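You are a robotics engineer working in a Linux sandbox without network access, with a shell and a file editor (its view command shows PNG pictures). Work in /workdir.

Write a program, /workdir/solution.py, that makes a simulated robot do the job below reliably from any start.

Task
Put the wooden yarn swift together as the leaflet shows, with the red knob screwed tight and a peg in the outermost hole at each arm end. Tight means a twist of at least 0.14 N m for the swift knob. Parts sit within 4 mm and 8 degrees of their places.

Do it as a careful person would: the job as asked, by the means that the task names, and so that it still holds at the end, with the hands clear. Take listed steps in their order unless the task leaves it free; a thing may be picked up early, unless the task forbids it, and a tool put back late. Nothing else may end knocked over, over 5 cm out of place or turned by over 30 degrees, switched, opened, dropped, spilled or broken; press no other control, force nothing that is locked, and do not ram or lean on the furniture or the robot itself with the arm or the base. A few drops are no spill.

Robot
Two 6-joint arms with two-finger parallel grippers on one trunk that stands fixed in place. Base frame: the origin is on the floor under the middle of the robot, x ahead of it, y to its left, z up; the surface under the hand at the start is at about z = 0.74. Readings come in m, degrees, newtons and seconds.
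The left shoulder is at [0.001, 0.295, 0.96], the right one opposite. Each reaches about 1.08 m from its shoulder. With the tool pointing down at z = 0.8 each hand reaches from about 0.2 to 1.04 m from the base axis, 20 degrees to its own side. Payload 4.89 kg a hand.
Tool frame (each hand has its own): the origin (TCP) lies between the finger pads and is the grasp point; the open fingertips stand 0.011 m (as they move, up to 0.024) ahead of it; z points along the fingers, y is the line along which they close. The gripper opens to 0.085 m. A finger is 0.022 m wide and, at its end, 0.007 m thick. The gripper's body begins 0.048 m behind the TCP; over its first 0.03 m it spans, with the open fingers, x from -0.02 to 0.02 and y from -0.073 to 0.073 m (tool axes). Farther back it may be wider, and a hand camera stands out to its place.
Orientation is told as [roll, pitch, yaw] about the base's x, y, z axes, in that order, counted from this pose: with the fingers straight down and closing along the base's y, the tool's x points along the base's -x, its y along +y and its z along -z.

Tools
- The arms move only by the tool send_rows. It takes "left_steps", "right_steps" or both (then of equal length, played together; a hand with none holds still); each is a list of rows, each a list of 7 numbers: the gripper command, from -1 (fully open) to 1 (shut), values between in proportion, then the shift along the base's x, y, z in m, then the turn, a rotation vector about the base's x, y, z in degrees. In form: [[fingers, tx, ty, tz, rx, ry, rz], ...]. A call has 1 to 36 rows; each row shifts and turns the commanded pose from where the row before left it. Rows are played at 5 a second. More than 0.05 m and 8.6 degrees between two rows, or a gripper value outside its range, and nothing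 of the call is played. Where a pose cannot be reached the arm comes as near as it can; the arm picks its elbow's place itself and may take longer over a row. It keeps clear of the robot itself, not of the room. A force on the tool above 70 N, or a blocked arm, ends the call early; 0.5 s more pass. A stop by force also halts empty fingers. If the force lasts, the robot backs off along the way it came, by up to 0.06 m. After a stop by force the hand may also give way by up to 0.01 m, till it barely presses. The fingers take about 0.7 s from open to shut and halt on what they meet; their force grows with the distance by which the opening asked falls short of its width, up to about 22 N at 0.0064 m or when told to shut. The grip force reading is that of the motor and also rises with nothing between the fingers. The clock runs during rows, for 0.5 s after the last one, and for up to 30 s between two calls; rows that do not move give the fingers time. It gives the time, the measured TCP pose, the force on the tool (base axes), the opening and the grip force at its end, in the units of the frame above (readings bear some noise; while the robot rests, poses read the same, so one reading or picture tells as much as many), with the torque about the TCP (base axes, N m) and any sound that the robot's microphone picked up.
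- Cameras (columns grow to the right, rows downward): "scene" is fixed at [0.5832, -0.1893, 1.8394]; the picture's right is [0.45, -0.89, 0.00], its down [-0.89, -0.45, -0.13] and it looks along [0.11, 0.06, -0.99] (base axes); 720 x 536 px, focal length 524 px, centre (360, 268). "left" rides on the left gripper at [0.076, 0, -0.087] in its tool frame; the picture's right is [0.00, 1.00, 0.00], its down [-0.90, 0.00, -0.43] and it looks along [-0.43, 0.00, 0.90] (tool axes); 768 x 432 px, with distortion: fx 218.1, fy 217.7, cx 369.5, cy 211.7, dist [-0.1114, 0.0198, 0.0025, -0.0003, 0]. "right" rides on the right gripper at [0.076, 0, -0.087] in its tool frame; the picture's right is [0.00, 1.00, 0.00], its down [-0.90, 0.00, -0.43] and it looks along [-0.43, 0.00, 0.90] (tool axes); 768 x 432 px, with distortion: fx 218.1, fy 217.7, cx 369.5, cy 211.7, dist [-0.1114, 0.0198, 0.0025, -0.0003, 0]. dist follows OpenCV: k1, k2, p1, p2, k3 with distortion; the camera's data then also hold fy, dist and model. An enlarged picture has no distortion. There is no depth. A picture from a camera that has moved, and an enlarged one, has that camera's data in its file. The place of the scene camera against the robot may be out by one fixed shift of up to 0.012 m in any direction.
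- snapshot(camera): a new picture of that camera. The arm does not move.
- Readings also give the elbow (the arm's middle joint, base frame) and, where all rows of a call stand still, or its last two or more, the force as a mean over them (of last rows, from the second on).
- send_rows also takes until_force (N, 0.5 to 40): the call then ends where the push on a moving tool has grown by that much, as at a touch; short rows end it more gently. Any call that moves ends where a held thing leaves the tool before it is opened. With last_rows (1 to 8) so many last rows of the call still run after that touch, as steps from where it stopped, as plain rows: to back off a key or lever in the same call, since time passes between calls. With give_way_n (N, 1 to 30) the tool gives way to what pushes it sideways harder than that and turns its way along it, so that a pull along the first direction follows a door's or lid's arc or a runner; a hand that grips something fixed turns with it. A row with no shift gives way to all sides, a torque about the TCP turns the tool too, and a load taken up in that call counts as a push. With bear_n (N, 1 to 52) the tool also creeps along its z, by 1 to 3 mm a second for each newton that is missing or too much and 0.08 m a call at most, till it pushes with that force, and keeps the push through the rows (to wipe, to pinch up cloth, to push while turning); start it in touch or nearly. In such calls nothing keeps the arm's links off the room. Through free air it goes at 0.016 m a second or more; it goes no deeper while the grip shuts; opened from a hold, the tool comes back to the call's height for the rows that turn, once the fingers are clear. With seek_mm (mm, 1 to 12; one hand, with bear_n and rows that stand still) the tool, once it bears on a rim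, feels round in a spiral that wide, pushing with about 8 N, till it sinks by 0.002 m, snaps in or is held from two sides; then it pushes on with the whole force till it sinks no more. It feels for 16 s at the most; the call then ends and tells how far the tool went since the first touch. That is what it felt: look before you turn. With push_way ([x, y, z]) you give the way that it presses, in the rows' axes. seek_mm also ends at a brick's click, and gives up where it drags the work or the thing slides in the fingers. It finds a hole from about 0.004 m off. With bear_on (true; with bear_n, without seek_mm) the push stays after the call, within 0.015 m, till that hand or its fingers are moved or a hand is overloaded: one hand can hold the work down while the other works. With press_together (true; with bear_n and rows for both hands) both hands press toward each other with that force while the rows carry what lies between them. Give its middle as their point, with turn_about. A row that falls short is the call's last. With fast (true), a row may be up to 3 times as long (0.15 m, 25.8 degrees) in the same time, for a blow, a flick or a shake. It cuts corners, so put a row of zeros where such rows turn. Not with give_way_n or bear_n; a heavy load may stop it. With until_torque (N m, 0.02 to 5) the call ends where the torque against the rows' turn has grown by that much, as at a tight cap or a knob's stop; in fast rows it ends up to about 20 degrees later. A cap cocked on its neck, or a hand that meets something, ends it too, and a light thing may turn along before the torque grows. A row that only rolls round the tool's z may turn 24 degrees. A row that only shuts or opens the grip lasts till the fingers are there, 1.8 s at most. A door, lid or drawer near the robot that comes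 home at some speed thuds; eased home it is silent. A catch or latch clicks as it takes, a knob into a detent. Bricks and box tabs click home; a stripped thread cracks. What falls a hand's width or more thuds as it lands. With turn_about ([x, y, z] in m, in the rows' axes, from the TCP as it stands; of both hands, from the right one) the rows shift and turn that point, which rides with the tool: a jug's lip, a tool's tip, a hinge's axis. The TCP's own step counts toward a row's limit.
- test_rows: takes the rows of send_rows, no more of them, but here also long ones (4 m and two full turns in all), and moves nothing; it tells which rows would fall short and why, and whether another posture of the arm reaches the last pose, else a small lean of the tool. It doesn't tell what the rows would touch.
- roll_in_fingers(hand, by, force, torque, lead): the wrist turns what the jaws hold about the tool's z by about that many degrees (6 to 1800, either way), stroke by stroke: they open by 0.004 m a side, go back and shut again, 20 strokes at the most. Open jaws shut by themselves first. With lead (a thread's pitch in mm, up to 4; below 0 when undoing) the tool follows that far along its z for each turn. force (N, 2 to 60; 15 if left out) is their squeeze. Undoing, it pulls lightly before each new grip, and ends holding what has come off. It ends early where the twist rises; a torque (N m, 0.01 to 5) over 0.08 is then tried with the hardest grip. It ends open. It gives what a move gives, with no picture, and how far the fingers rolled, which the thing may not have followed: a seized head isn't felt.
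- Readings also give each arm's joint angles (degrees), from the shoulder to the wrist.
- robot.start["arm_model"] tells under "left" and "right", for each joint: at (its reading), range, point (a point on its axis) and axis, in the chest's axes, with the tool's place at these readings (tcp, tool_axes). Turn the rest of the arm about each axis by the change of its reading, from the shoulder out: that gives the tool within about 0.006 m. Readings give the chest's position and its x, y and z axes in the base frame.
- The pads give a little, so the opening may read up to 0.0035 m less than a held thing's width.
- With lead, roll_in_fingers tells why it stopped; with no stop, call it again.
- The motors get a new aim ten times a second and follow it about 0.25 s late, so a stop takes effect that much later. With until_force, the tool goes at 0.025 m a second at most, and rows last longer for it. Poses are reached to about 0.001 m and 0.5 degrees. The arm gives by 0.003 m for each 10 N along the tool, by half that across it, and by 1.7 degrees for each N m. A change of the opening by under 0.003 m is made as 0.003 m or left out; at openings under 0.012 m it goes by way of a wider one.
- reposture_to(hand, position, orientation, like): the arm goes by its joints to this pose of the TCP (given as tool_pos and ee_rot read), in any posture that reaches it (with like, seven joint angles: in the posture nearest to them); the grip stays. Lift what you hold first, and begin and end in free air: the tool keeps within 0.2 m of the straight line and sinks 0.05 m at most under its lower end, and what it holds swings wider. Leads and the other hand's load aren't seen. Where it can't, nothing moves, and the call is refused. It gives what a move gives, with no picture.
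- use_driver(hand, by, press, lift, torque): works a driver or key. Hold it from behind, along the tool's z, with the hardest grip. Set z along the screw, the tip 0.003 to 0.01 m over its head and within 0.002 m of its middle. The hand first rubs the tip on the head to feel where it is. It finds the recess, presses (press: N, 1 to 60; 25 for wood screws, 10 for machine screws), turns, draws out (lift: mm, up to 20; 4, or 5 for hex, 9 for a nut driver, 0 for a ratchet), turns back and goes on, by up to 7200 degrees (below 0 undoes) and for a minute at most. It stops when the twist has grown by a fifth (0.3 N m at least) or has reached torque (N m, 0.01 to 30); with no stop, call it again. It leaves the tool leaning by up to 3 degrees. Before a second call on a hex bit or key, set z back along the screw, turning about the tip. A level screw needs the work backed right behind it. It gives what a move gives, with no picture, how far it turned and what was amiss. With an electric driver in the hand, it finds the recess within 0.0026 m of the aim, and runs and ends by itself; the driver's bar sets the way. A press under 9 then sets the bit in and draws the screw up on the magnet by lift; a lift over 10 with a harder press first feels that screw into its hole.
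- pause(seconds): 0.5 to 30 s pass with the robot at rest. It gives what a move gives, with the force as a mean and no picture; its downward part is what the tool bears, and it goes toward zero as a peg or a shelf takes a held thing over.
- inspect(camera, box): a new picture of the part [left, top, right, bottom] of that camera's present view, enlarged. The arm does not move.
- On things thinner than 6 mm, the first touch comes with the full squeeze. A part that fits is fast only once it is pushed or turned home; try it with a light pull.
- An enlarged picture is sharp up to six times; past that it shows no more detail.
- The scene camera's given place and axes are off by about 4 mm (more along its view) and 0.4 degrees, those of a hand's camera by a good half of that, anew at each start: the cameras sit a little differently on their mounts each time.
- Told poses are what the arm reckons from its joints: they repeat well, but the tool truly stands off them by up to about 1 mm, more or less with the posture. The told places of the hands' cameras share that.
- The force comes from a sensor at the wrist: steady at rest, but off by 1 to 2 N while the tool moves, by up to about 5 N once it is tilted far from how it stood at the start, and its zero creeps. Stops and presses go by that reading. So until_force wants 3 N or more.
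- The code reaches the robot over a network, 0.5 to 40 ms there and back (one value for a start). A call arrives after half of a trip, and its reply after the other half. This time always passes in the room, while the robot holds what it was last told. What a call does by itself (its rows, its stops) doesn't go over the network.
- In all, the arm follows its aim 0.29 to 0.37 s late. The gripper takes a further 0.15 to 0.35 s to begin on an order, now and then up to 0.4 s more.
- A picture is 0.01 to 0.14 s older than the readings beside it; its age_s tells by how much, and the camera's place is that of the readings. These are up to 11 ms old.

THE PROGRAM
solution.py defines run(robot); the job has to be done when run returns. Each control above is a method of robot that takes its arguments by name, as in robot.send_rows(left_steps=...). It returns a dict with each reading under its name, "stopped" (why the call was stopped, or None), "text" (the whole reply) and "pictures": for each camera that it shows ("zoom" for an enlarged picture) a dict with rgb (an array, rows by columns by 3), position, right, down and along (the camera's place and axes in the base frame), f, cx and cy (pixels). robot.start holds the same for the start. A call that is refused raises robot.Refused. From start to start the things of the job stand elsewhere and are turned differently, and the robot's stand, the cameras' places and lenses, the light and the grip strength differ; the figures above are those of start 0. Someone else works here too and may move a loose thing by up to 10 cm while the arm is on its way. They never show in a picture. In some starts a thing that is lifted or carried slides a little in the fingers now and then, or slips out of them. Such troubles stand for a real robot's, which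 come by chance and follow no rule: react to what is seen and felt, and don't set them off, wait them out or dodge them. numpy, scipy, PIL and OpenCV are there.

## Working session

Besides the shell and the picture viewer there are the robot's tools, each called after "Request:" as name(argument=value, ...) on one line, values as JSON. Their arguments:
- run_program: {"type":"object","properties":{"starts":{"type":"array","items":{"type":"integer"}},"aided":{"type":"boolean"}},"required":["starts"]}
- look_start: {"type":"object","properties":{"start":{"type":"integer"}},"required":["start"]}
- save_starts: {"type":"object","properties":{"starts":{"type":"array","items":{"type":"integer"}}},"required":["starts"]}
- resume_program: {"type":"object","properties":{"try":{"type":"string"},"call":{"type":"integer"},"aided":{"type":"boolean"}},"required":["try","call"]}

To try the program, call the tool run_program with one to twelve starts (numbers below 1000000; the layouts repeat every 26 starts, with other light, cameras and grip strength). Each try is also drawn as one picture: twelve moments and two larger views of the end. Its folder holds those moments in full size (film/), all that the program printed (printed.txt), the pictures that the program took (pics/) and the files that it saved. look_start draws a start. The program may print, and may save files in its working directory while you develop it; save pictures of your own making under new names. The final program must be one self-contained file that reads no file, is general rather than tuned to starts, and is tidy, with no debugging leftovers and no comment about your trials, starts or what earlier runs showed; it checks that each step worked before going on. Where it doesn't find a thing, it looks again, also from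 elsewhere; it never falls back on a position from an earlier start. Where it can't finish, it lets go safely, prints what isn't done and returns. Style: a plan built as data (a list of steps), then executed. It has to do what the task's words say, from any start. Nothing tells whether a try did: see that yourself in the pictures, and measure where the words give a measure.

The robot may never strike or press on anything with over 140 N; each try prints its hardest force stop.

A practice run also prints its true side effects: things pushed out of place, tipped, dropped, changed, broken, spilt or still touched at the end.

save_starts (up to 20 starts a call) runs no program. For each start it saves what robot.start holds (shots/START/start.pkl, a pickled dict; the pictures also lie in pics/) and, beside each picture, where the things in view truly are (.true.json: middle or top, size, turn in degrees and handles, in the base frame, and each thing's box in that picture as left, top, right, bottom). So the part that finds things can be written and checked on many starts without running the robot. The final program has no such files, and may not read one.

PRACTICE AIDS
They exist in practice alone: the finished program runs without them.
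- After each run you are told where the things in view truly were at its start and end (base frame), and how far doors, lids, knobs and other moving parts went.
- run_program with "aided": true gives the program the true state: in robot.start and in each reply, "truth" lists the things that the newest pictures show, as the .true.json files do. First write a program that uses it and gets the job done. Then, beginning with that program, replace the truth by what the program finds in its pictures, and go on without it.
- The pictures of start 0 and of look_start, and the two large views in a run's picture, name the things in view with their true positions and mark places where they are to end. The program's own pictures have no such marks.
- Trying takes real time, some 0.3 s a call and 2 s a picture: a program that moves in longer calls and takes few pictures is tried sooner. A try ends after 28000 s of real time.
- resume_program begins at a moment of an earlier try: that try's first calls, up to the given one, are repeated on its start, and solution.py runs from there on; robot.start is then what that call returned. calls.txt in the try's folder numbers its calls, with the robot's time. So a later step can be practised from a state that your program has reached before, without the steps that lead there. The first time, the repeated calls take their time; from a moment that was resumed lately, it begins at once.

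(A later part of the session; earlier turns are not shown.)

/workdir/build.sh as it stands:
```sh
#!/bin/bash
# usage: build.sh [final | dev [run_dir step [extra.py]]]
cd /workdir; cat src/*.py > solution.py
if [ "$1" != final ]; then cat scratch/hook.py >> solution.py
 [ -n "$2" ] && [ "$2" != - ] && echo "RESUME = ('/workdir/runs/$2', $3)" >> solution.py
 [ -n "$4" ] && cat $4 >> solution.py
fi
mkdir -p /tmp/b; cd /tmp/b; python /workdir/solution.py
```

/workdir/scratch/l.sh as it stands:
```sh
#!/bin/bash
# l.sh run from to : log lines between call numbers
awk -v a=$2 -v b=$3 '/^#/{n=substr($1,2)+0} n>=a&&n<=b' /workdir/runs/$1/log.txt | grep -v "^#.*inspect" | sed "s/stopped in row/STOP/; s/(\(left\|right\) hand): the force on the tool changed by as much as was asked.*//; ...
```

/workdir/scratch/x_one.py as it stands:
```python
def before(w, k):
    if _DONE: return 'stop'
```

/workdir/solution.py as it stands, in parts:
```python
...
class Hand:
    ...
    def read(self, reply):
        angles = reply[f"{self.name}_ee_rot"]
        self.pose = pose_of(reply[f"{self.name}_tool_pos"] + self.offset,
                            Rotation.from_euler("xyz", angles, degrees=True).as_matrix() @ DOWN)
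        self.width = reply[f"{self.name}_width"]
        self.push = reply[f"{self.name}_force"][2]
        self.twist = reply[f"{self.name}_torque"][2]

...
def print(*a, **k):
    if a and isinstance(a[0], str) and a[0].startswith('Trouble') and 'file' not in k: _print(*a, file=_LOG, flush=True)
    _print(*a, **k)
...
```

```bash
cd /workdir && scratch/l.sh 058_start56 60 160 150 | grep -v "^ fit.*#.*\(RACK\|ARM\)" | cut -c1-150 | head -130
```

```text
#60 t131.9 r 3r d[0.5 -0.7 -10.4] -> [803.3 -108.5 800.8] [0.1, 0.2, -60.2] w35.9 F[-0.3, 0.1, -1.5] T[-0.05, -0.09, 0.0] e62.4
#61 t134.7 r 10r d[0. 0. -27.] uf4.0 -> [803.2 -108.8 777.4] [0.2, 0.7, -60.2] w35.9 F[0.2, -0.4, -1.5] T[0.0, -0.02, 0.0] STOP 10 
#62 t135.9 r 2r d[0. 0. -3.3] uf4.0 -> [803.5 -108.6 777.6] [0.3, 0.6, -59.9] w35.9 F[-0.3, -0.6, -1.2] T[0.07, -0.06, -0.01] STOP 2 
 LOWER left 11.5 of 45
Trouble: the pin foot cannot be put down there
== RECOVER call 62 t 135.9
#63 t136.8 l 1r d[0. 0. 0.] -> [500.2 519.8 1050.5] [-0.1, 0.1, 0.1] w84.7 F[0.1, -0.3, 0.2] T[0.05, 0.01, 0.0] e109.9
#64 t138.0 l 3r d[0. 0. 0.] -> [500.2 519.8 1050.5] [-0.1, 0.1, 0.1] w84.7 F[0.1, -0.2, -0.2] T[0.03, 0.0, 0.0] e109.9
#65 t142.1 r 17r d[0. 0. 86.8] -> [803.6 -108.6 864.1] [-0.1, 0.3, -59.9] w35.9 F[-0.5, -0.6, -2.1] T[0.05, -0.11, -0.02] e59.2
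#66 t145.4 r 12r d[88.6 -129.8 -53.3] -> [892.7 -238.3 811.3] [0.1, 0.2, -30.7] w35.9 F[-0.3, 0.1, -1.8] T[-0.03, -0.11, -0.02] e47.6
 fit4 PIN_FOOT #67 [861.4 -220. 787.7] yaw -30.7 sl 4.6 d[-0.7 0.3 2.8] score 0.97 lip:0.92 notch:0.97 pin:1.00 side:1.00
 HOLD [36.3 -0.1 23.1] [-0. 4.5 0.1]
#68 t146.8 r 3r d[-1.2 0.8 -9.7] -> [891.7 -237.4 801.4] [-0.4, -4.8, -30.7] w35.9 F[-0.3, -0.1, -1.2] T[0.0, -0.09, 0.0] e53.0
#69 t149.4 r 10r d[0. 0. -27.] uf4.0 -> [891.3 -238.1 774.4] [-0.4, -4.8, -30.7] w35.9 F[-0.1, -0.3, -1.3] T[0.03, -0.06, 0.01] e53.9
#70 t152.1 r 10r d[0. 0. -11.] uf4.0 -> [890.8 -237.5 766.5] [-0.5, -4.7, -30.7] w35.9 F[-0.6, 0.0, -1.5] T[-0.02, -0.13, -0.01] STOP 10 
 LOWER left 0.1 of 45
#71 t153.3 r 1r d[0. 0. 0.] -> [890.8 -237.5 766.5] [-0.5, -4.7, -30.7] w49.2 F[-0.7, -0.2, 0.5] T[0.04, -0.1, -0.01] e54.0
#72 t155.4 r 7r d[0. 0. 45.] -> [890.7 -237.5 812. ] [-0.4, -4.7, -30.7] w49.2 F[-0.7, 0.1, -0.3] T[0.0, -0.09, -0.02] e52.8
 fit5 PIN_FOOT #73 [861.7 -220.2 739.6] yaw -30.8 sl 0.0 d[0.4 -0.1 -0.4] score 0.97 lip:0.92 notch:0.99 pin:0.99 side:1.00
#74 t158.1 r 9r d[0. 0. 129.1] -> [890.7 -237.7 940. ] [-0.5, -4.7, -30.7] w49.2 F[-0.4, -0.2, -0.2] T[0.03, -0.06, -0.03] e43.9
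#75 t162.4 r 18r d[-390.8 -442.5 110. ] -> [500.6 -679.8 1050.7] [0.2, -0.2, 0.0] w49.2 F[0.3, 0.3, -0.2] T[-0.01, 0.04, -0.01] e101.9
#76 t165.9 l 14r d[219.7 -379.7 46.5] -> [719.9 139.9 1096.2] [-0.2, -9.8, 0.1] w84.7 F[-0.1, 1.0, -0.2] T[-0.15, -0.01, -0.02] e69.7
#77 t169.4 r 12r d[219.6 279.9 46.9] -> [719.4 -399.8 1098.2] [0.4, -10.1, -0.3] w85.1 F[0.1, -0.1, 0.0] T[0.01, -0.01, 0.0] e81.6
#78 snapshot left 
#79 snapshot right 
 fit6 RACK #79 [767.5 -486.2 740.4] yaw -10.5 sl 0.0 d[-1. 0.8 0.4] score 0.80 end:0.99 lip:0.97 notch:0.23 side:1.00
 fit7 RACK #80 [769. -486. 740.3] yaw -10.5 sl 0.0 d[0.2 0.1 -0.1] score 0.86 end:0.56 lip:0.99 notch:0.91 side:1.00
 VERIFY rack 0.84
 fit8 LOWER_ARM #78 [635.7 114.2 740.2] yaw 88.8 sl 0.0 d[-0.7 -0.3 0.2] score 1.00 end:1.00 hole:1.00 lip:1.00 notch:1.00 side:1.00 sockets:1.00
 fit9 UPPER_ARM #78 [635.7 114. 740.2] yaw 88.8 sl 0.0 d[-0.7 1. 0.2] score 1.00 end:1.00 hole:1.00 side:1.00 sockets:1.00
 fit10 LOWER_ARM #81 [636.4 114.9 740.8] yaw 88.8 sl 0.0 d[0. 0. 0.6] score 0.87 hole:0.79 lip:0.55 notch:1.00 side:1.00 sockets:1.00
 fit11 UPPER_ARM #81 [636.4 115. 740.8] yaw 88.9 sl 0.0 d[-0. -0. 0.6] score 0.85 hole:0.58 side:0.97 sockets:1.00
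 VERIFY lower arm 0.91
 fit12 LOWER_ARM #79 [634.8 -352.4 740.1] yaw 96.7 sl 0.0 d[-0.5 1.2 0.1] score 0.84 end:1.00 hole:1.00 lip:0.33 notch:0.68 side:1.00 sockets:1.00
 fit13 UPPER_ARM #79 [634.7 -352.6 740.1] yaw 96.7 sl 0.0 d[-0.5 1. 0.1] score 1.00 end:1.00 hole:1.00 side:1.00 sockets:1.00
 fit14 LOWER_ARM #82 [635.5 -351.9 740.7] yaw 96.6 sl 0.0 d[-0.1 -0.5 0.6] score 0.64 hole:0.62 lip:0.12 notch:0.46 side:1.00 sockets:1.00
 fit15 UPPER_ARM #82 [635.6 -351.9 740.7] yaw 96.6 sl 0.0 d[-0.1 -0.4 0.6] score 0.97 hole:0.92 side:1.00 sockets:1.00
 VERIFY upper arm 0.98
 fit16 PIN_FOOT #78 [892.1 100.1 739.1] yaw -103.3 sl 0.0 d[-0.5 0.1 -0.9] score 0.64 end:1.00 lip:0.38 notch:0.55 pin:0.32 side:0.94
 fit17 CROSS_FOOT #78 [892.2 100.1 738.9] yaw -103.3 sl 0.0 d[-0.4 0.1 -1.1] score 0.98 end:1.00 hole:1.00 notch:0.94 side:0.98
 fit18 PIN_FOOT #83 [893.8 101.1 738.6] yaw -103.2 sl 0.0 d[0.4 0.2 -0.6] score 0.60 end:1.00 lip:0.39 notch:0.46 pin:0.20 side:0.95
 fit19 CROSS_FOOT #83 [893.8 101.2 738.5] yaw -103.2 sl 0.0 d[0.3 0.3 -0.4] score 0.97 end:1.00 hole:1.00 notch:0.89 side:0.97
 VERIFY cross foot 0.97
 fit20 PIN_FOOT #79 [861. -221. 740.] yaw -30.7 sl 0.0 d[0.3 0.9 -0. ] score 0.81 end:1.00 lip:1.00 notch:0.45 pin:0.59 side:0.99
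 fit21 CROSS_FOOT #79 [860.9 -221. 739.9] yaw -30.7 sl 0.0 d[0.3 0.9 -0.1] score 0.65 end:1.00 hole:0.35 notch:0.33 side:0.91
 fit22 PIN_FOOT #84 [862.7 -219.6 739.2] yaw -30.6 sl 0.0 d[0.3 0.5 -0.8] score 0.94 lip:1.00 notch:0.92 pin:0.84 side:1.00
 fit23 CROSS_FOOT #84 [866.6 -221.6 738.8] yaw -30.6 sl 0.0 d[1.3 -0.1 -1.1] score 0.64 hole:0.41 notch:0.61 side:0.91
 VERIFY pin foot 0.90
 fit24 KNOB #78 [832.4 189.9 739.5] yaw 0.0 sl 0.0 d[0.1 0.5 -0.5] score 0.85 body:0.85
 fit25 KNOB #85 [833.6 191.3 739.3] yaw 0.0 sl 0.0 d[0.1 -0.1 -0.2] score 0.77 body:0.77
 VERIFY knob 0.80
 fit26 SPACER #78 [759.1 111.4 740. ] yaw 0.0 sl 0.0 d[-0.2 -0. -0. ] score 0.00 body:0.00 hole:0.00
 VERIFY spacer 0.00
 fit27 SPACER #78 [747.4 19.3 739.8] yaw 0.0 sl 0.0 d[-0.1 -0.7 -0.2] score 0.96 body:0.91 hole:1.00
 fit28 SPACER #86 [747.9 20.3 741.1] yaw 0.0 sl 0.0 d[-0.6 0.3 1.3] score 0.93 body:0.87 hole:1.00
 VERIFY spacer 0.94
 GRIP 0.1s ('left', 'spacer', 'cost', 0.0, (0.0), 'open', 56, '[747.9 20.3 766.3] yaw 160.0 sl 0.0')
#87 t181.9 r 12r d[-219.6 -279.9 -46.9] -> [500.3 -679.9 1050.9] [0.2, -0.2, 0.0] w85.1 F[0.0, 0.1, 0.0] T[0.0, 0.0, -0.01] e102.0
#88 t185.4 l 11r d[28.1 -120. -285.2] -> [747.9 19.9 811.5] [-0.1, -0.1, -19.7] w72.2 F[-0.3, 0.1, 0.1] T[-0.02, -0.04, 0.01] e64.7
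 fit29 SPACER #89 [749. 20. 740.3] yaw 0.0 sl 0.0 d[0.2 -0.3 0.3] score 0.94 body:0.87 hole:1.00
#90 t187.3 l 6r d[1.1 0.1 -9.4] -> [749.3 20. 802.2] [-0.1, -0.1, -19.7] w55.9 F[-0.3, -0.1, 0.0] T[0.01, -0.05, 0.0] e64.7
#91 t190.2 l 11r d[0. 0. -35.1] uf5 -> [749.3 20. 767.2] [-0.1, -0.1, -19.7] w55.9 F[0.0, 0.4, 0.7] T[-0.07, 0.0, 0.0] e65.7
#92 t192.3 l 1r d[0. 0. 0.] -> [749.3 20. 767.3] [-0.1, -0.1, -19.7] w41.4 F[0.3, -0.1, 0.5] T[0.02, 0.05, 0.0] e65.7
#93 t193.8 l 4r d[0. 0. 15.] -> [749.2 20.3 782. ] [-0.1, -0.1, -19.7] w41.4 F[-0.2, 0.1, -0.9] T[-0.02, -0.02, -0.01] e65.3
#94 t196.1 l 8r d[41. 77.5 30.2] -> [790.1 97.6 813. ] [0.0, 0.0, -10.0] w41.4 F[0.0, 0.0, -0.4] T[-0.02, 0.0, 0.0] e64.0
 fit30 SPACER #95 [790. 97.5 785.9] yaw -10.0 sl 0.7 d[-0.3 -0.3 0.6] score 0.97 body:0.94 hole:1.00
 fit31 SPACER #95 [790.7 97.3 785.3] yaw -10.0 sl 0.0 d[0.7 -0.2 -0.6] score 0.97 body:0.95 hole:1.00
 HOLD [-0.4 -0.4 26.5] [0. -0. -0.]
#96 t197.5 l 3r d[-0.4 0.5 -10. ] -> [789.3 98.4 802.7] [0.0, 0.0, -10.0] w41.4 F[-0.3, -0.5, 0.3] T[0.07, -0.04, 0.0] e64.6
#97 t200.2 l 10r d[0. 0. -27.] uf4.0 -> [789.7 98.3 775.4] [0.0, 0.0, -10.0] w41.4 F[0.0, 0.1, 0.0] T[-0.01, -0.01, -0.01] e65.2
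#98 t203.0 l 10r d[0. 0. -11.] uf4.0 -> [790. 98.1 767.3] [0.0, 0.0, -10.0] w41.4 F[-0.1, -0.1, 0.6] T[0.01, -0.04, 0.01] STOP 10 
 LOWER left -0.0 of 45
#99 t204.2 l 1r d[0. 0. 0.] -> [790. 98.1 767.3] [0.0, 0.0, -10.0] w55.5 F[-0.3, 0.0, -0.3] T[-0.01, -0.05, 0.01] e65.3
#100 t206.3 l 7r d[0. 0. 45.] -> [789.6 98.3 812. ] [0.0, 0.0, -10.0] w55.5 F[-0.5, 0.1, -0.1] T[-0.02, -0.08, -0.01] e64.2
 fit32 SPACER #101 [789.8 97.7 740.3] yaw -10.0 sl 0.0 d[-0.2 0.2 0.3] score 0.94 body:0.89 hole:1.00
#102 t209.9 l 11r d[-70.3 42.2 285. ] -> [720.1 140.4 1097.3] [-0.4, -9.7, -0.1] w85.1 F[-0.2, 0.3, -0.2] T[-0.07, -0.02, -0.02] e69.7
#103 t213.0 r 12r d[219.6 279.9 46.9] -> [719.3 -399.6 1098.4] [0.0, -10.2, 0.3] w85.1 F[-1.1, 0.1, 0.6] T[0.0, -0.14, -0.02] e81.7
#104 snapshot left 
#105 snapshot right 
 fit33 RACK #105 [767.3 -486.2 740.5] yaw -10.6 sl 0.0 d[-0. -0.6 0.5] score 0.81 end:1.00 lip:1.00 notch:0.23 side:1.00
 fit34 RACK #106 [769. -485.9 740.4] yaw -10.5 sl 0.0 d[0.3 0.1 -0.1] score 0.85 end:0.57 lip:1.00 notch:0.89 side:0.94
 VERIFY rack 0.83
 fit35 LOWER_ARM #104 [635.7 114.3 740.1] yaw 88.8 sl 0.0 d[-0.7 -0.6 0.1] score 1.00 end:1.00 hole:1.00 lip:1.00 notch:1.00 side:1.00 sockets:1.00
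 fit36 UPPER_ARM #104 [635.7 114.2 740.1] yaw 88.8 sl 0.0 d[-0.7 0.9 0.1] score 1.00 end:1.00 hole:1.00 side:1.00 sockets:1.00
 fit37 LOWER_ARM #107 [636.3 114.9 740.7] yaw 88.9 sl 0.0 d[-0.1 0.3 0.6] score 0.88 hole:0.83 lip:0.55 notch:1.00 side:1.00 sockets:1.00
 fit38 UPPER_ARM #107 [636.3 115. 740.7] yaw 88.9 sl 0.0 d[-0. -0.2 0.6] score 0.86 hole:0.62 side:0.98 sockets:0.98
 VERIFY lower arm 0.92
 fit39 LOWER_ARM #105 [634.8 -352.5 740.1] yaw 96.6 sl 0.0 d[-0.6 -2.1 0.1] score 0.81 end:1.00 hole:1.00 lip:0.22 notch:0.66 side:1.00 sockets:1.00
 fit40 UPPER_ARM #105 [634.8 -352.6 740.1] yaw 96.6 sl 0.0 d[-0.6 -2.3 0.1] score 1.00 end:1.00 hole:1.00 side:1.00 sockets:1.00
 fit41 LOWER_ARM #108 [635.5 -351.9 740.4] yaw 96.7 sl 0.0 d[0.1 -0.5 0.3] score 0.64 hole:0.58 lip:0.21 notch:0.40 side:1.00 sockets:1.00
 fit42 UPPER_ARM #108 [635.5 -351.9 740.4] yaw 96.7 sl 0.0 d[0.1 -0. 0.3] score 0.94 hole:0.83 side:1.00 sockets:1.00
 VERIFY upper arm 0.96
 fit43 PIN_FOOT #104 [891.9 100.1 739.2] yaw -103.3 sl 0.0 d[0.5 0.4 -0.8] score 0.63 end:1.00 lip:0.32 notch:0.60 pin:0.27 side:0.97
 fit44 CROSS_FOOT #104 [892.2 100.3 739. ] yaw -103.3 sl 0.0 d[0.3 -1.3 -1. ] score 1.00 end:1.00 hole:1.00 notch:1.00 side:0.98
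 fit45 PIN_FOOT #109 [893.7 101.1 738.7] yaw -103.3 sl 0.0 d[0.4 0.2 -0.5] score 0.61 end:1.00 lip:0.42 notch:0.45 pin:0.21 side:0.95
 fit46 CROSS_FOOT #109 [893.8 101.1 738.6] yaw -103.3 sl 0.0 d[0.3 0. -0.4] score 0.98 end:1.00 hole:1.00 notch:0.94 side:0.99
 VERIFY cross foot 0.99
 fit47 PIN_FOOT #105 [861.1 -221. 739.8] yaw -30.7 sl 0.0 d[-0.5 0.4 -0.2] score 0.83 end:1.00 lip:1.00 notch:0.42 pin:0.72 side:0.99
 fit48 CROSS_FOOT #105 [861.1 -221. 739.8] yaw -30.7 sl 0.0 d[-0.5 0.4 -0.2] score 0.68 end:1.00 hole:0.72 notch:0.11 side:0.91
 fit49 PIN_FOOT #110 [862.6 -219.5 739.1] yaw -30.6 sl 0.0 d[0.4 0.4 -0.7] score 0.92 lip:1.00 notch:0.84 pin:0.85 side:1.00
 fit50 CROSS_FOOT #110 [860.9 -218. 738.5] yaw -30.6 sl 0.0 d[0.4 0.5 -1.3] score 0.70 hole:0.49 notch:0.69 side:0.92
 VERIFY pin foot 0.89
 fit51 KNOB #104 [832.2 190.1 739.6] yaw 0.0 sl 0.0 d[0.6 0.8 -0.4] score 0.84 body:0.84
 fit52 KNOB #111 [833.6 191.3 739.4] yaw 0.0 sl 0.0 d[0.3 0.1 -0.2] score 0.78 body:0.78
 VERIFY knob 0.80
 fit53 SPACER #104 [787.8 97.3 740. ] yaw -10.0 sl 0.0 d[-0. -0.7 -0. ] score 0.96 body:0.92 hole:1.00
 fit54 SPACER #112 [788.4 97.9 741.2] yaw -10.0 sl 0.0 d[-0.5 0.1 1.3] score 0.94 body:0.87 hole:1.00
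 VERIFY spacer 0.94
 GRIP 0.0s ('right', 'pin foot', 'cost', 0.0, (0.1), 'open', 50, '[892.7 -237.3 766. ] yaw 149.4 sl 0.0')
#113 t225.4 l 14r d[-219.7 379.7 -46.5] -> [499.9 520.1 1050.7] [-0.1, 0.2, 0.1] w85.1 F[-0.4, -0.2, -0.2] T[0.01, -0.06, -0.01] e109.9
#114 t229.2 r 13r d[173.1 162.8 -285.9] -> [891.9 -236.8 812. ] [0.1, -0.3, -30.7] w66.2 F[-0.3, 0.1, 0.1] T[-0.01, -0.05, -0.02] e48.1
 fit55 PIN_FOOT #115 [861.3 -220.3 739.6] yaw -30.7 sl 0.0 d[0.1 -0.4 -0.4] score 0.99 lip:1.00 notch:0.97 pin:0.98 side:1.00
#116 t231.3 r 6r d[-0.5 -1.4 -10.4] -> [892.1 -238.3 802.1] [0.1, -0.3, -30.6] w50.3 F[-0.2, -0.3, 0.2] T[0.05, -0.01, -0.02] e48.7
#117 t233.1 r 6r d[-0.7 0.1 -0.5] -> [891.2 -237.5 801.5] [0.1, -0.3, -30.6] w50.3 F[-0.5, 0.1, 0.4] T[0.01, -0.05, 0.01] e48.9
#118 t235.0 r 6r d[0.1 -0.5 0.1] -> [891.3 -238.9 801.9] [0.1, -0.3, -30.7] w50.3 F[0.0, 0.1, 0.4] T[0.0, 0.0, 0.0] e48.9
#119 t236.9 r 6r d[0. 0.4 -0.1] -> [891.9 -237.7 801.1] [0.1, -0.3, -30.6] w50.3 F[-0.3, -0.1, 0.4] T[0.02, -0.05, -0.01] e48.7
#120 t239.5 r 10r d[0. 0. -34.5] uf5 -> [891.7 -237.8 767. ] [0.1, -0.3, -30.6] w50.3 F[0.0, -0.5, 0.4] T[0.09, 0.0, 0.0] e49.8
#121 t241.6 r 1r d[0. 0. 0.] -> [891.7 -237.9 766.9] [0.1, -0.3, -30.6] w35.9 F[0.1, -0.9, 0.7] T[0.14, 0.1, 0.04] e49.8
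#122 t243.1 r 4r d[0. 0. 15.] -> [891.6 -237.8 782.5] [0.1, -0.4, -30.6] w35.9 F[-0.2, 0.0, -2.6] T[-0.04, -0.09, -0.02] e49.5
#123 t246.1 r 11r d[-88.9 130.3 30.3] -> [802.3 -108. 812.2] [-0.1, 0.0, -59.8] w35.9 F[0.4, -0.5, -1.7] T[0.03, 0.03, -0.01] e62.0
 fit56 PIN_FOOT #124 [784.4 -77.8 785.1] yaw -59.8 sl 0.4 d[-0.1 0. -0.4] score 0.93 lip:0.91 notch:0.90 pin:1.00 side:0.92
 fit57 PIN_FOOT #124 [784.6 -78.1 785.5] yaw -59.8 sl 0.5 d[0.1 -0.3 0.4] score 0.89 lip:0.74 notch:0.90 pin:1.00 side:0.92
 HOLD [34.8 -0.1 26.3] [0.1 -0.4 0.1]
#125 t247.5 r 3r d[0.1 0.1 -10.2] -> [802.7 -107.4 802.3] [0.4, 0.1, -59.8] w35.9 F[-0.1, -0.4, -1.7] T[0.0, -0.07, -0.01] e62.7
#126 t250.1 r 10r d[0. 0. -27.] uf4.0 -> [803. -107.7 775.2] [0.4, 0.1, -59.8] w35.9 F[-0.1, -0.4, -1.7] T[0.02, -0.06, -0.01] e63.4
#127 t252.8 r 10r d[0. 0. -11.] uf4.0 -> [803.2 -107.3 767.4] [0.2, 0.0, -59.8] w35.9 F[-0.5, -0.2, -1.0] T[-0.08, -0.17, 0.02] STOP 10 
 LOWER left 0.7 of 45
#128 t254.3 r 1r d[0. 0. 0.] -> [803.2 -107.3 767.4] [0.2, 0.0, -59.8] w49.2 F[-0.6, -0.2, 0.3] T[0.05, -0.09, -0.02] e63.2
#129 t256.4 r 7r d[0. 0. 45.] -> [802.5 -107.8 812.2] [0.2, 0.0, -59.8] w49.6 F[-0.5, -0.3, -0.5] T[0.06, -0.07, -0.02] e62.2
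 fit58 PIN_FOOT #130 [785.3 -77.3 739.5] yaw -59.8 sl 0.0 d[0.3 0.2 -0.5] score 0.98 lip:1.00 notch:0.94 pin:0.98 side:1.00
```

View /workdir/runs/058_start56/film.png

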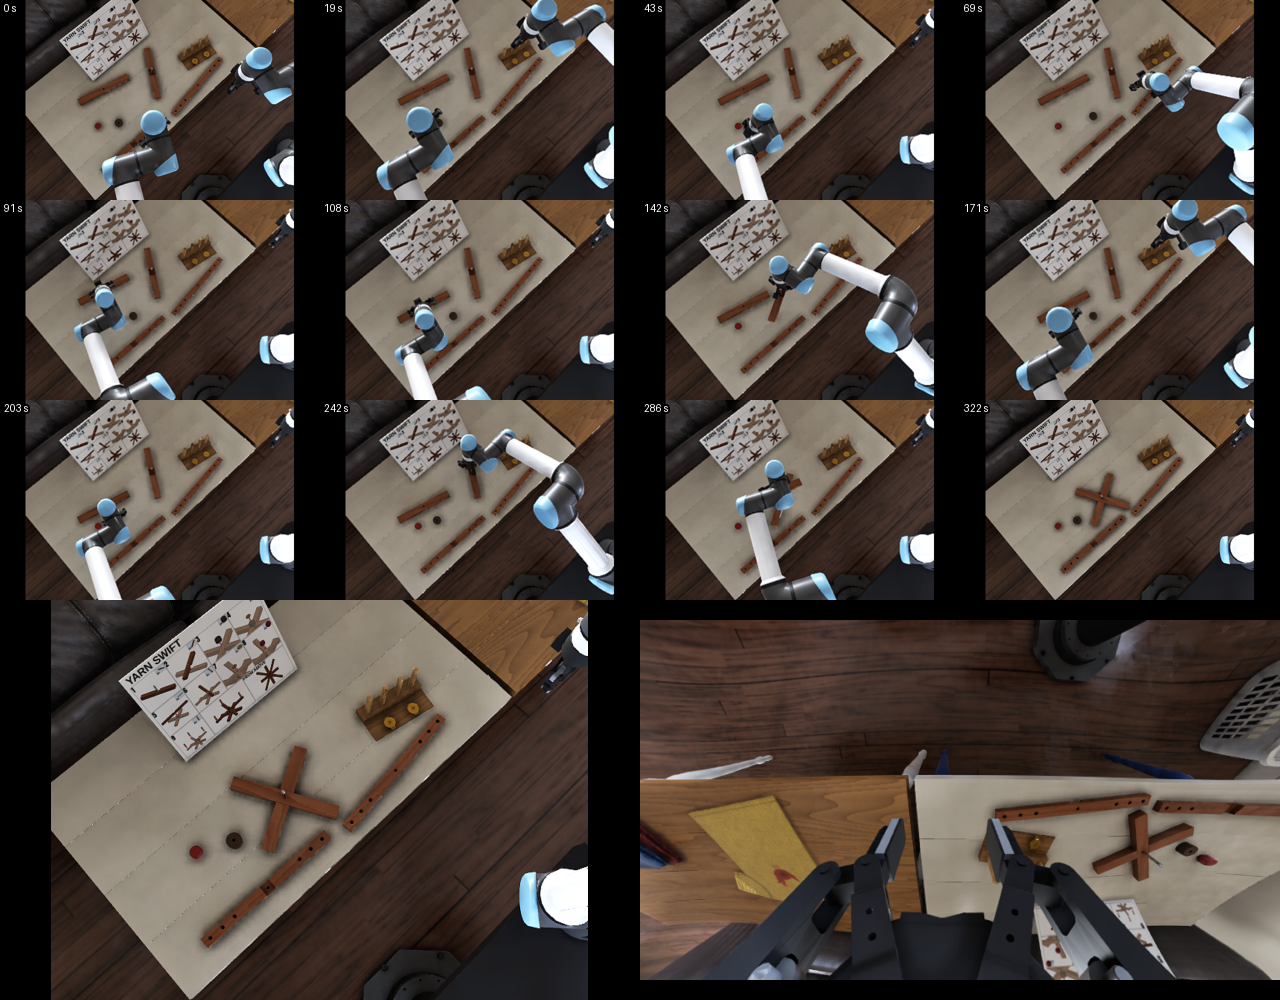

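```bash
cd /workdir && ./build.sh dev x56 "'rec113'" scratch/x_one.py
```

```text
(no output)
```

Request:
resume_program(try="runs/057_start56", call=113)

```text
start 56: the program ran to its end; ended at 561 s after 134 calls; force stops 0; side effects: none; picture: runs/059_start56/film.png
truly, at the start (base frame, m): 
truly, at the end (base frame, m): 
== RECOVER call 113 t 0
   SEEK26 PIN_FOOT guess [837.5 -60. ] -> [828.1 -65.3 758. ] yaw 116.0 sl 89.7 tilt 90 score 0.93 5s
== end 18 (call 242, t 548.4, real 276)
```

View /workdir/runs/059_start56/film.png

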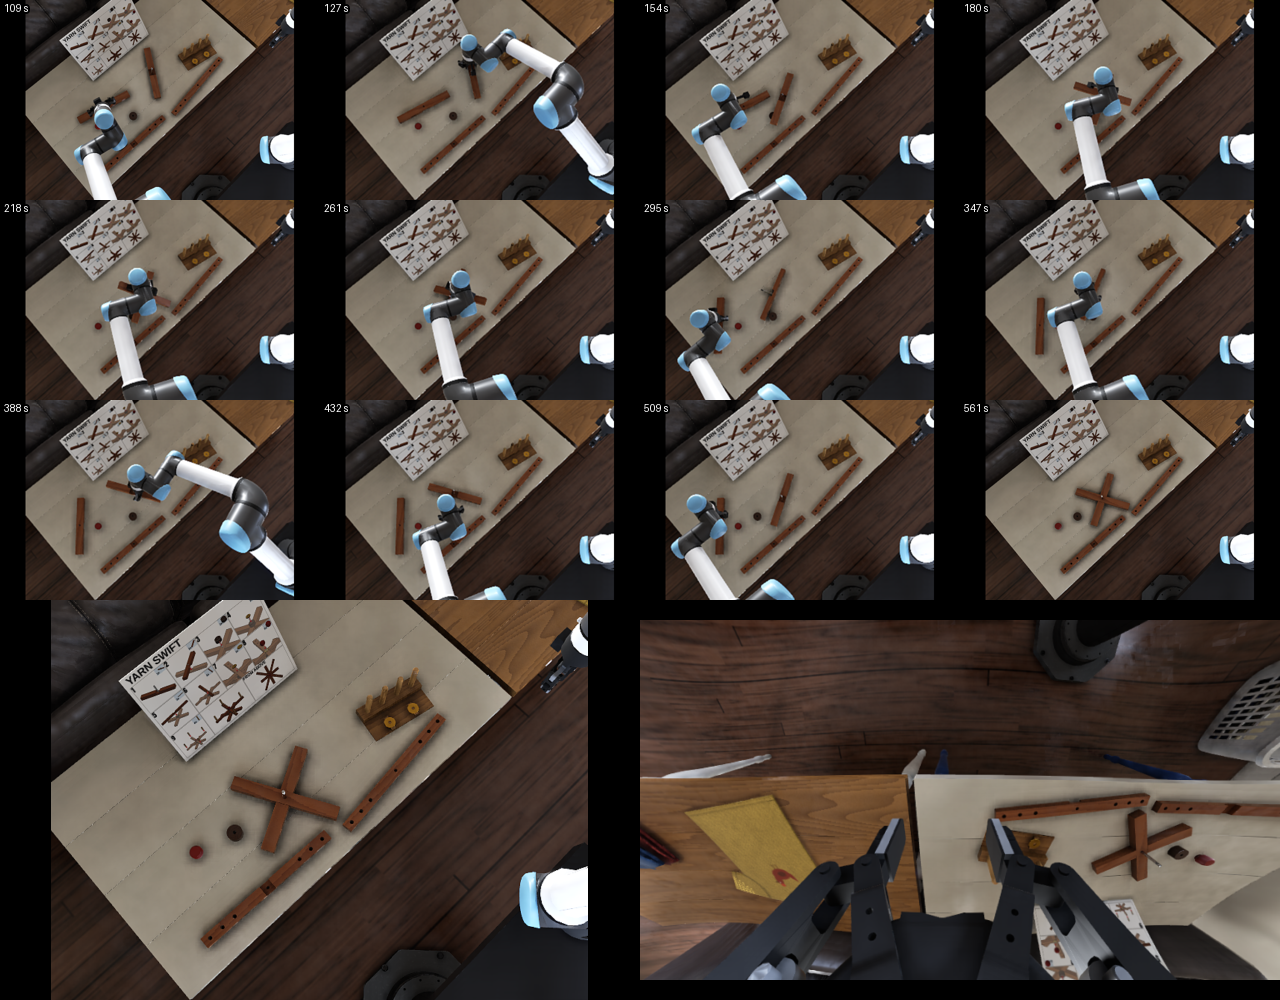

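```bash
cd /workdir && grep -n "left the tool\|held thing" runs/05[67]*/log.txt | cut -c1-330 | head -20
```

```text
runs/056_start42/log.txt:675:#374 t1029.2 send r 15r d[-122.3  212.4   53. ]  -> [ 724.4 -302.5  888. ] [-0.2, -0.3, -1.5] w0.0 F[1.1, 0.7, 0.8] T[-0.08, 0.18, -0.01] stopped in row 9 (right hand): the held thing left the tool; the commanded pose is now the measured one  e88.5
runs/056_start47/log.txt:307:#157 t332.9 send r 30r d[119.2 436.8  82.5]  -> [ 642.6 -352.4  865.9] [-0.1, 0.1, -61.3] w0.0 F[-0.4, 0.3, -0.4] T[-0.03, -0.1, -0.01] stopped in row 9 (right hand): the held thing left the tool; the commanded pose is now the measured one  e105.6
runs/056_start47/log.txt:308:   TEXT heard: thud | stopped in row 9 (right hand): the held thing left the tool; the commanded pose is now the measured one
runs/056_start47/log.txt:521:#280 t774.2 send r 34r d[-229.1  599.5   52.7]  -> [ 695.  -150.1  945.6] [-0.2, -0.2, 5.4] w0.0 F[-1.1, -0.4, -0.1] T[0.05, -0.2, -0.01] stopped in row 24 (right hand): the held thing left the tool; the commanded pose is now the measured one  e81.5
runs/056_start47/log.txt:522:   TEXT heard: thud | stopped in row 24 (right hand): the held thing left the tool; the commanded pose is now the measured one
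runs/056_start49/log.txt:127:#47 t99.6 send l 6r d[-37.6  13.7   0. ] {'bear_n': 8.7, 'push_way': [0, 0, -1]} -> [948.2 123.  784.9] [0.0, -18.2, -10.5] w60.5 F[1.4, 1.2, 0.6] T[-0.15, 0.14, -0.03] stopped in row 2 (left hand): the held thing left the tool; the commanded pose is now the measured one  e44.3
runs/057_start53/log.txt:569:#310 t880.8 send r 18r d[-135.2  248.8   52.8]  -> [ 761.9 -332.4  903.4] [-0.1, -0.1, -0.8] w0.0 F[-0.5, -0.4, 1.1] T[0.06, -0.08, 0.0] stopped in row 17 (right hand): the held thing left the tool; the commanded pose is now the measured one  e80.9
runs/057_start57/log.txt:131:#46 t96.2 send l 19r d[149.1 308.2  30. ]  -> [770.4 166.8 809.1] [-0.2, 0.0, -60.0] w0.0 F[-0.3, 0.4, -0.5] T[-0.05, -0.07, 0.01] stopped in row 6 (left hand): the held thing left the tool; the commanded pose is now the measured one  e74.8
runs/057_start57/log.txt:188:#74 t147.7 send l 18r d[125.8 263.   30.1]  -> [761.9 146.5 818.6] [0.1, 0.0, -65.3] w0.0 F[-0.2, 0.7, -0.3] T[-0.11, -0.04, 0.01] stopped in row 4 (left hand): the held thing left the tool; the commanded pose is now the measured one  e75.0
runs/057_start57/log.txt:525:#256 t531.1 send r 33r d[-13.  462.7  68.2]  -> [780.3 -69.4 859.4] [-0.3, 0.1, 17.5] w0.0 F[1.3, -2.1, -1.6] T[0.29, 0.19, 0.0] stopped in row 32 (right hand): the held thing left the tool; the commanded pose is now the measured one  e60.9
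runs/057_start57/log.txt:575:#286 t587.8 send r 7r d[-42.5 -12.6   3.9]  -> [774.3 -70.7 858.4] [-0.1, -4.6, 18.0] w0.0 F[1.3, -1.7, -1.4] T[0.25, 0.19, 0.02] stopped in row 1 (right hand): the held thing left the tool; the commanded pose is now the measured one  e68.1
```

```bash
cd /workdir && ./build.sh final && wc solution.py && awk 'length>120{c++} length>125{print FILENAME": "FNR": "length} END{print c" over 120"}' src/*.py; python -m pyflakes solution.py 2>&1 | head; python - <<'E'
import ast,re
s=open('/workdir/solution.py').read(); t=ast.parse(s)
names=set()
for n in ast.walk(t):
    if isinstance(n,(ast.FunctionDef,ast.ClassDef)): names.add(n.name)
    if isinstance(n,ast.Name) and isinstance(n.ctx,ast.Store): names.add(n.id)
    if isinstance(n,ast.Attribute) and isinstance(n.ctx,ast.Store): names.add(n.attr)
    if isinstance(n,ast.arg): names.add(n.arg)
print([n for n in names if len(re.findall(r'\b'+n+r'\b',s))<2])
E
cat src/a_geometry.py src/b_shapes.py
```

```text
  2253  14554 115001 solution.py
src/cc_fallen.py: 31: 127
src/cc_fallen.py: 75: 128
src/cc_fallen.py: 81: 129
src/cc_fallen.py: 84: 133
src/d_map.py: 22: 126
src/f_bench.py: 132: 132
src/f_bench.py: 313: 127
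src/g_looking.py: 95: 128
src/h_steps.py: 151: 126
src/h_steps.py: 159: 126
src/h_steps.py: 397: 127
30 over 120
python3.13: No module named pyflakes
[]
"""Put the wooden yarn swift together as its leaflet shows.

The hand cameras find every part by fitting its outline to the picture. A plan (a list of
steps) then builds the swift on a spot that both arms reach. Each step looks, grips, measures
how the part sits in the fingers, feels it into its seat and checks the result.

Lengths are in metres and angles in degrees. A pose is a 4 x 4 matrix in the base frame.
"""
import copy
import itertools
from collections import namedtuple

import cv2
import numpy as np
from scipy.spatial.transform import Rotation

MM = 0.001
UP = np.array([0.0, 0.0, 1.0])
TABLE = 0.74


class Trouble(Exception):
    """A step went wrong in a way that another try may mend."""


class Stuck(Exception):
    """The job cannot be carried further."""


# ---------------------------------------------------------------- poses

def pose_of(position=(0, 0, 0), rotation=None):
    pose = np.eye(4)
    pose[:3, 3] = position
    if rotation is not None:
        pose[:3, :3] = rotation
    return pose


def turn(vector):
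    """The rotation matrix of a rotation vector."""
    return Rotation.from_rotvec(np.asarray(vector, float), degrees=True).as_matrix()


def turn_between(start, end):
    """The rotation vector that takes one rotation matrix to another."""
    return Rotation.from_matrix(end @ start.T).as_rotvec(degrees=True)


def level(x, y, z, yaw=0.0):
    return pose_of((x, y, z), turn(UP * yaw))


def nudge(pose, step):
    """The pose after a shift and a turn (six numbers) in its own axes."""
    return pose @ pose_of(step[:3], turn(step[3:6]))


def shifted(pose, shift):
    return pose_of(shift) @ pose


def raised(pose, height):
    return shifted(pose, UP * height)


def inverse(pose):
    return np.linalg.inv(pose)


def apply(pose, points):
    return np.asarray(points, float) @ pose[:3, :3].T + pose[:3, 3]


def unit(vectors):
    return vectors / (np.linalg.norm(vectors, axis=-1, keepdims=True) + 1e-12)


def ramp(values, zero, one):
    return np.clip((values - zero) / (one - zero), 0, 1)


def bearing(vector):
    return np.degrees(np.arctan2(vector[1], vector[0]))


def along(yaw):
    return np.array([np.cos(np.radians(yaw)), np.sin(np.radians(yaw)), 0.0])


def yaw_of(pose):
    return bearing(pose[:3, 0]) if abs(pose[2, 0]) < 0.7 else bearing(pose[:3, 1]) - 90


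def wrap(angle, period=360.0):
    return (angle + period / 2) % period - period / 2


def slant(pose):
    """How far the z axis of a pose stands off the vertical."""
    return np.degrees(np.arccos(np.clip(pose[2, 2], -1, 1)))


def quarters_of(pose):
    """By how many quarter turns a pose is rolled about its x axis."""
    return round(np.degrees(np.arctan2(pose[2, 1], pose[2, 2])) / 90)


def apart(a, b):
    """The level distance between two poses."""
    return np.linalg.norm(a[:2, 3] - b[:2, 3])


# ---------------------------------------------------------------- shapes

# How the colour (log brightness, log red/green, log green/blue) changes on crossing an edge
# outward. ANY takes a change of whatever kind.
ANY, RED, YELLOW, HOLE, PAPER = range(5)
CHANGE = np.array([[0, 0, 0], [0, -2, 0], [0, 0, -1.5], [0.3, 1.4, 0], [-0.8, 1.5, 2]], np.float32)

Edges = namedtuple("Edges", "points tangents outward kinds groups")


def edges_of(points, tangents, outward, kinds, group):
    count = len(points)
    return Edges(points, np.broadcast_to(tangents, (count, 3)), np.broadcast_to(outward, (count, 3)),
                 np.broadcast_to(kinds, count), np.full(count, group, "U8"))


def join(parts):
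    return Edges(*(np.concatenate(column) for column in zip(*parts)))


def choose(edges, keep):
    return Edges(*(column[keep] for column in edges))


def line_edge(a, b, outward, kind, group, spacing=4 * MM):
    a, b = np.asarray(a, float), np.asarray(b, float)
    count = max(2, int(np.linalg.norm(b - a) / spacing))
    shares = (np.arange(count) + 0.5) / count
    return edges_of(a + np.outer(shares, b - a), unit(b - a), outward, kind, group)


def ring(radius):
    """Outward and tangent directions round a level circle."""
    angles = np.linspace(0, 2 * np.pi, int(np.clip(radius / MM * 4, 24, 64)), endpoint=False)
    outward = np.stack([np.cos(angles), np.sin(angles), 0 * angles], 1)
    return outward, np.cross(UP, outward)


def crossing(starts, rays, low, high):
    """The stretch of each ray that lies between the bounds on all the given axes."""
    rays = np.where(np.abs(rays) < 1e-9, 1e-9, rays)
    first, second = (low - starts) / rays, (high - starts) / rays
    return np.minimum(first, second).max(-1), np.maximum(first, second).min(-1)


class Piece:
    """Part of a shape. It may show edges, block the sight and take up room."""

    def outline(self, eye):
        return []

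    def hides(self, points, eye):
        return np.zeros(len(points), bool)

    def distance(self, points):
        return np.full(points.shape[:-1], np.inf)


class Block(Piece):
    """A box between two corners."""

    def __init__(self, low, high):
        self.low, self.high = np.array(low) * MM, np.array(high) * MM

    def hides(self, points, eye):
        enter, leave = crossing(points, eye - points, self.low + 0.2 * MM, self.high - 0.2 * MM)
        return np.maximum(enter, 0) < np.minimum(leave, 1)

    def distance(self, points):
        return np.linalg.norm(np.maximum(0, np.maximum(self.low - points, points - self.high)), axis=-1)


class Prism(Piece):
    """A profile in the x-z plane (counter-clockwise, a group name for each side), drawn along y."""

    def __init__(self, profile, groups, width, kind):
        self.profile, self.groups = np.array(profile, float) * MM, groups
        self.half, self.kind = width * MM / 2, kind

    def outline(self, eye):
        corners = np.insert(self.profile, 1, 0, axis=1)
        runs = np.roll(corners, -1, 0) - corners
        normals = unit(np.cross(runs, [0, 1, 0])) * -1
        facing = np.einsum("ij,ij->i", normals, eye - corners) > 0
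        found = []
        for i, (corner, run, group) in enumerate(zip(corners, runs, self.groups)):
            for side in (np.array([0, 1, 0]), np.array([0, -1, 0])):
                start, side_seen = corner + side * self.half, eye @ side > self.half
                if facing[i] or side_seen:
                    kind = ANY if facing[i] and side_seen else self.kind
                    outward = side if facing[i] else normals[i]
                    found.append(line_edge(start, start + run, outward, kind, group))
            convex = runs[i] @ normals[i - 1] < 0
            both = facing[i] and facing[i - 1]
            if both or (convex and (facing[i] or facing[i - 1])):
                names = {group, self.groups[i - 1]}
                name = "end" if "notch" not in names else "lip" if corner[2] == corners[:, 2].max() else "notch"
                kind = self.kind if name == "end" and not both else ANY
                across = np.array([0, self.half, 0])
                outward = normals[i - 1] if facing[i] else normals[i]
                found.append(line_edge(corner - across, corner + across, outward, kind, name, 2.5 * MM))
        return found


class Lathe(Piece):
    """A turned body on a vertical axis; the profile lists (radius, height) from the bottom up."""

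    def __init__(self, profile, kind, group="body", at=(0, 0, 0), creases=()):
        self.profile, self.at = np.array(profile, float) * MM, np.array(at, float) * MM
        self.kind, self.group, self.creases = kind, group, creases

    def hides(self, points, eye):
        starts, rays = points - self.at, eye - points
        a = np.sum(rays[:, :2] ** 2, 1) + 1e-12
        b = np.sum(starts[:, :2] * rays[:, :2], 1)
        hidden = np.zeros(len(points), bool)
        for (r0, z0), (r1, z1) in zip(self.profile, self.profile[1:]):
            if z1 > z0:
                spread = b * b - a * (np.sum(starts[:, :2] ** 2, 1) - (min(r0, r1) - 0.2 * MM) ** 2)
                root = np.sqrt(np.maximum(spread, 0))
                enter, leave = crossing(starts[:, 2:], rays[:, 2:], z0 + 0.1 * MM, z1 - 0.1 * MM)
                enter, leave = np.maximum(enter, (-b - root) / a), np.minimum(leave, (-b + root) / a)
                hidden |= (spread > 0) & (np.maximum(enter, 0) < np.minimum(leave, 1))
        return hidden

    def distance(self, points):
        local, (radii, heights) = points - self.at, self.profile.T
        beside = np.linalg.norm(local[..., :2], axis=-1) - radii.max()
        beyond = np.maximum(heights[0] - local[..., 2], local[..., 2] - heights[-1])
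        return np.hypot(np.maximum(beside, 0), np.maximum(beyond, 0))

    def outline(self, eye):
        eye = eye - self.at
        profile = np.vstack([[0, self.profile[0, 1]], self.profile, [0, self.profile[-1, 1]]])
        runs = np.diff(profile, axis=0)
        normals = unit(np.stack([runs[:, 1], -runs[:, 0]], 1))
        found = []
        for i, (radius, height) in enumerate(self.profile):
            outward, tangents = ring(radius)
            points = outward * radius + UP * height
            faces = [outward * n[0] + UP * n[1] for n in normals[i:i + 2]]
            below, above = (np.sum(face * (eye - points), 1) > 0 for face in faces)
            rim = (below != above) & (runs[i + 1] @ normals[i] < 0)
            crease = below & above & (i in self.creases)
            edges = edges_of(points + self.at, tangents, faces[0] + faces[1],
                             np.where(rim, self.kind, ANY), self.group)
            found.append(choose(edges, rim | crease))
        for (r0, z0), (r1, z1), (nr, nz) in zip(profile, profile[1:], normals):
            cosine = (r0 - nz * (eye[2] - z0) / nr) / np.hypot(*eye[:2]) if z1 - z0 > 2 * MM else 1
            if abs(cosine) < 1:
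                for sign in (1, -1):
                    side = along(bearing(eye) + sign * np.degrees(np.arccos(cosine)))
                    found.append(line_edge(self.at + side * r0 + UP * z0, self.at + side * r1 + UP * z1,
                                           side, self.kind, self.group, 1.5 * MM))
        return found


class Hole(Piece):
    """The round mouth of a hole in a face that looks up."""

    def __init__(self, at, diameter, group="hole", kind=HOLE):
        self.at, self.radius = np.array(at, float) * MM, diameter * MM / 2
        self.group, self.kind = group, kind

    def outline(self, eye):
        outward, tangents = ring(self.radius)
        edges = edges_of(self.at + outward * self.radius, tangents, outward, self.kind, self.group)
        return [edges] if eye[2] > self.at[2] else []


class Sheet(Piece):
    """A sheet of paper that leans back on a stand."""

    def __init__(self, corners):
        self.corners = np.array(corners, float) * MM

    def outline(self, eye):
        middle = self.corners.mean(0)
        return [line_edge(a, b, unit((a + b) / 2 - middle), PAPER, "body", 8 * MM)
                for a, b in zip(self.corners[:3], self.corners[1:])]

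    def distance(self, points):
        top, bottom = self.corners[:2]
        front = unit(np.cross(bottom - top, [0, 1, 0])) * -1
        gaps = [(points - bottom) @ front, -points[..., 0], np.abs(points[..., 1]) - top[1], points[..., 2] - top[2]]
        return np.maximum(np.max(gaps, 0), 0)


class Shape:
    """A rigid thing: its pieces, and the size of the upright box round it (x, y, height)."""

    def __init__(self, size, *pieces, round_=False):
        self.size, self.pieces, self.round = np.array(size, float) * MM, pieces, round_
        self.height = self.size[2]
        self.middle = UP * self.height / 2

    def hides(self, pose, points, eye):
        back = inverse(pose)
        points, eye = apply(back, points), apply(back, eye)
        return np.any([piece.hides(points, eye) for piece in self.pieces], 0)

    def outline(self, pose, eye):
        """The edges seen from the eye, in the thing's own axes."""
        near = apply(inverse(pose), eye)
        edges = join([edge for piece in self.pieces for edge in piece.outline(near)])
        return choose(edges, ~self.hides(pose, apply(pose, edges.points), eye))

    def distance(self, pose, points):
        points = apply(inverse(pose), points)
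        return np.min([piece.distance(points) for piece in self.pieces], 0)

    def hull(self):
        """Points along the edges of the box round the thing, or round its rims."""
        if self.round:
            rim = ring(self.size[0] / 2)[0][::4] * self.size[0] / 2
        else:
            xs, half = np.linspace(-0.5, 0.5, int(self.size[0] / 0.01)) * self.size[0], self.size[1] / 2
            rim = np.array([(x, y, 0) for x in xs for y in (-half, half)])
        return np.vstack([rim + UP * z for z in np.linspace(0, self.height, 2 + int(self.height / 0.025))])

    def width_in(self, hold):
        """How far apart the fingers are when the thing has some pose in the tool's axes."""
        return self.size[np.argmax(np.abs(hold[1, :3]))]

    def posed(self, middle, rotation):
        """The pose that has the thing's middle at a point."""
        return pose_of(middle, rotation) @ pose_of(-self.middle)


class Member(Piece):
    """A whole shape as a piece of a bigger one."""

    def __init__(self, shape, pose):
        self.shape, self.pose = shape, pose

    def outline(self, eye):
        edges, rotation = self.shape.outline(self.pose, eye), self.pose[:3, :3]
        return [Edges(apply(self.pose, edges.points), edges.tangents @ rotation.T, edges.outward @ rotation.T,
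                      np.where(edges.kinds == HOLE, HOLE, ANY), edges.groups)]

    def hides(self, points, eye):
        return self.shape.hides(self.pose, points, eye)


def group(base, members):
    """Several (shape, pose) pairs as one shape that has its origin at the base pose."""
    return Shape((0, 0, 0), *(Member(shape, inverse(base) @ pose) for shape, pose in members))


def bar(length, width, height, notch, notch_up, *extras):
    """A bar along x with a half-lap notch in its middle."""
    end, gap, half = length / 2, notch / 2, height / 2
    if notch_up:
        profile = [(-end, 0), (end, 0), (end, height), (gap, height), (gap, half), (-gap, half),
                   (-gap, height), (-end, height)]
        groups = ["side", "end", "side", "notch", "notch", "notch", "side", "end"]
    else:
        profile = [(-end, 0), (-gap, 0), (-gap, half), (gap, half), (gap, 0), (end, 0),
                   (end, height), (-end, height)]
        groups = ["side", "notch", "notch", "notch", "side", "end", "side", "end"]
    web = (0, half) if notch_up else (half, height)
    return Shape((length, width, height), Prism(profile, groups, width, RED),
                 Block((-end, -width / 2, 0), (-gap, width / 2, height)),
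                 Block((gap, -width / 2, 0), (end, width / 2, height)),
                 Block((-gap - 1, -width / 2, web[0]), (gap + 1, width / 2, web[1])), *extras)


def sockets():
    return [Hole((side * x, 0, 18), 10.7, "sockets") for side in (1, -1) for x in (110, 150, 190)]


# The kit, in millimetres. Each thing has its origin in the middle of its underside.
PIN = Shape((8, 8, 83.3), Lathe([(4, 12), (4, 81.5), (3, 83.3)], ANY, "pin", creases=(2,)), round_=True)
PIN_FOOT = bar(300, 35.75, 24, 36.9, True, *PIN.pieces)
CROSS_FOOT = bar(300, 35.75, 24, 36.9, False, Hole((0, 0, 24), 9.4))
LOWER_ARM = bar(419.7, 29.8, 18, 30.8, True, Hole((0, 0, 9), 9.1), *sockets())
UPPER_ARM = bar(419.7, 29.8, 18, 30.8, False, Hole((0, 0, 18), 9.1), *sockets())
SPACER = Shape((41.6, 41.6, 22), Lathe([(20.5, 0), (20.8, 0.3), (20.8, 21.7), (20.5, 22)], RED, creases=(3,)),
               Hole((0, 0, 22), 9), round_=True)
WASHER = Shape((32, 32, 3), Lathe([(15.7, 0), (16, 0.3), (16, 2.7), (15.7, 3)], YELLOW),
               Hole((0, 0, 3), 9, kind=ANY), round_=True)
KNOB = Shape((34, 34, 26), Lathe([(10.6, 0), (10.6, 7), (17, 7), (17, 21), (13, 26)], RED, creases=(4,)),
             round_=True)
PEG = Shape((16, 16, 102), Lathe([(3.9, 0), (4.8, 2.3), (4.8, 16), (8, 16), (8, 86), (6.7, 90), (8.3, 96),
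                                  (5.8, 102)], ANY), round_=True)
RACK = Shape((104, 200, 22),
             Prism([(-52, 0), (52, 0), (52, 22), (12, 22), (12, 4), (-52, 4)],
                   ["side", "end", "side", "notch", "side", "end"], 200, YELLOW),
             Block((-52, -100, 0), (52, 100, 4)), Block((12, -100, 0), (52, 100, 22)),
             *(Block((-50.5, y - 7, 0), (-8.5, y + 7, 14)) for y in (40, -40)))
RACK_PEGS = [level(32 * MM, y * MM, 6 * MM) for y in (75, 25, -25, -75)]
RACK_WASHERS = [level(-29.5 * MM, y * MM, 14 * MM) for y in (40, -40)]
LEAFLET = Shape((148, 420, 265), Sheet([(148, 210, 265), (0, 210, 8), (0, -210, 8), (148, -210, 265)]))

PITCH = 1.25 * MM

# How the bars are turned against the pin foot, in the order in which they go on.
YAWS = {PIN_FOOT: 0, CROSS_FOOT: 90, LOWER_ARM: 45, UPPER_ARM: 135}


def reach_of_fingers(opening):
    """How far the fingertips stand ahead of the TCP."""
    return np.interp(opening / MM, [15, 30, 45, 60, 85], [23.6, 22.7, 20.9, 18.0, 10.0]) * MM


def gripper_shape(opening):
    """The gripper as it blocks its own camera's sight, in the tool's axes."""
    inner, tip = opening / MM / 2 - 0.5, reach_of_fingers(opening) / MM + 1
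    blocks = [Block((-40, -40, -140), (40, 40, -70)), Block((-21, -40, -75), (21, 40, -46))]
    for side in (1, -1):
        for half, outer, front in ((12.5, inner + 14, tip), (18, 80, tip - 36)):
            near, far = sorted((side * inner, side * outer))
            blocks.append(Block((-half, near, -90), (half, far, front)))
    return Shape((0, 0, 0), *blocks)


def gripper_hull(opening):
    """Balls (x, y, z and radius in the tool's axes) that cover fingers, body, camera and wrist."""
    inner, tip = opening / MM / 2, reach_of_fingers(opening) / MM
    balls = [(x, side * (inner + share * thick), tip - back, 0)
             for back, half, thick in ((0, 11, 7), (10, 11, 8), (22, 11, 10), (34, 13, 14), (46, 19, 25), (58, 19, 35))
             for x in np.linspace(-half, half, 5) for share in (0, 0.5, 1) for side in (1, -1)]
    balls += [(x, y, z, 8) for x in (-12, 0, 12) for y in np.linspace(-65, 65, 11) for z in (-56, -70)]
    balls += [(0, 0, -115, 45), (0, 0, -150, 45), (0, 0, -190, 48), (0, 0, -242, 65), (80, 0, -98, 33)]
    return np.array(balls) * MM
```

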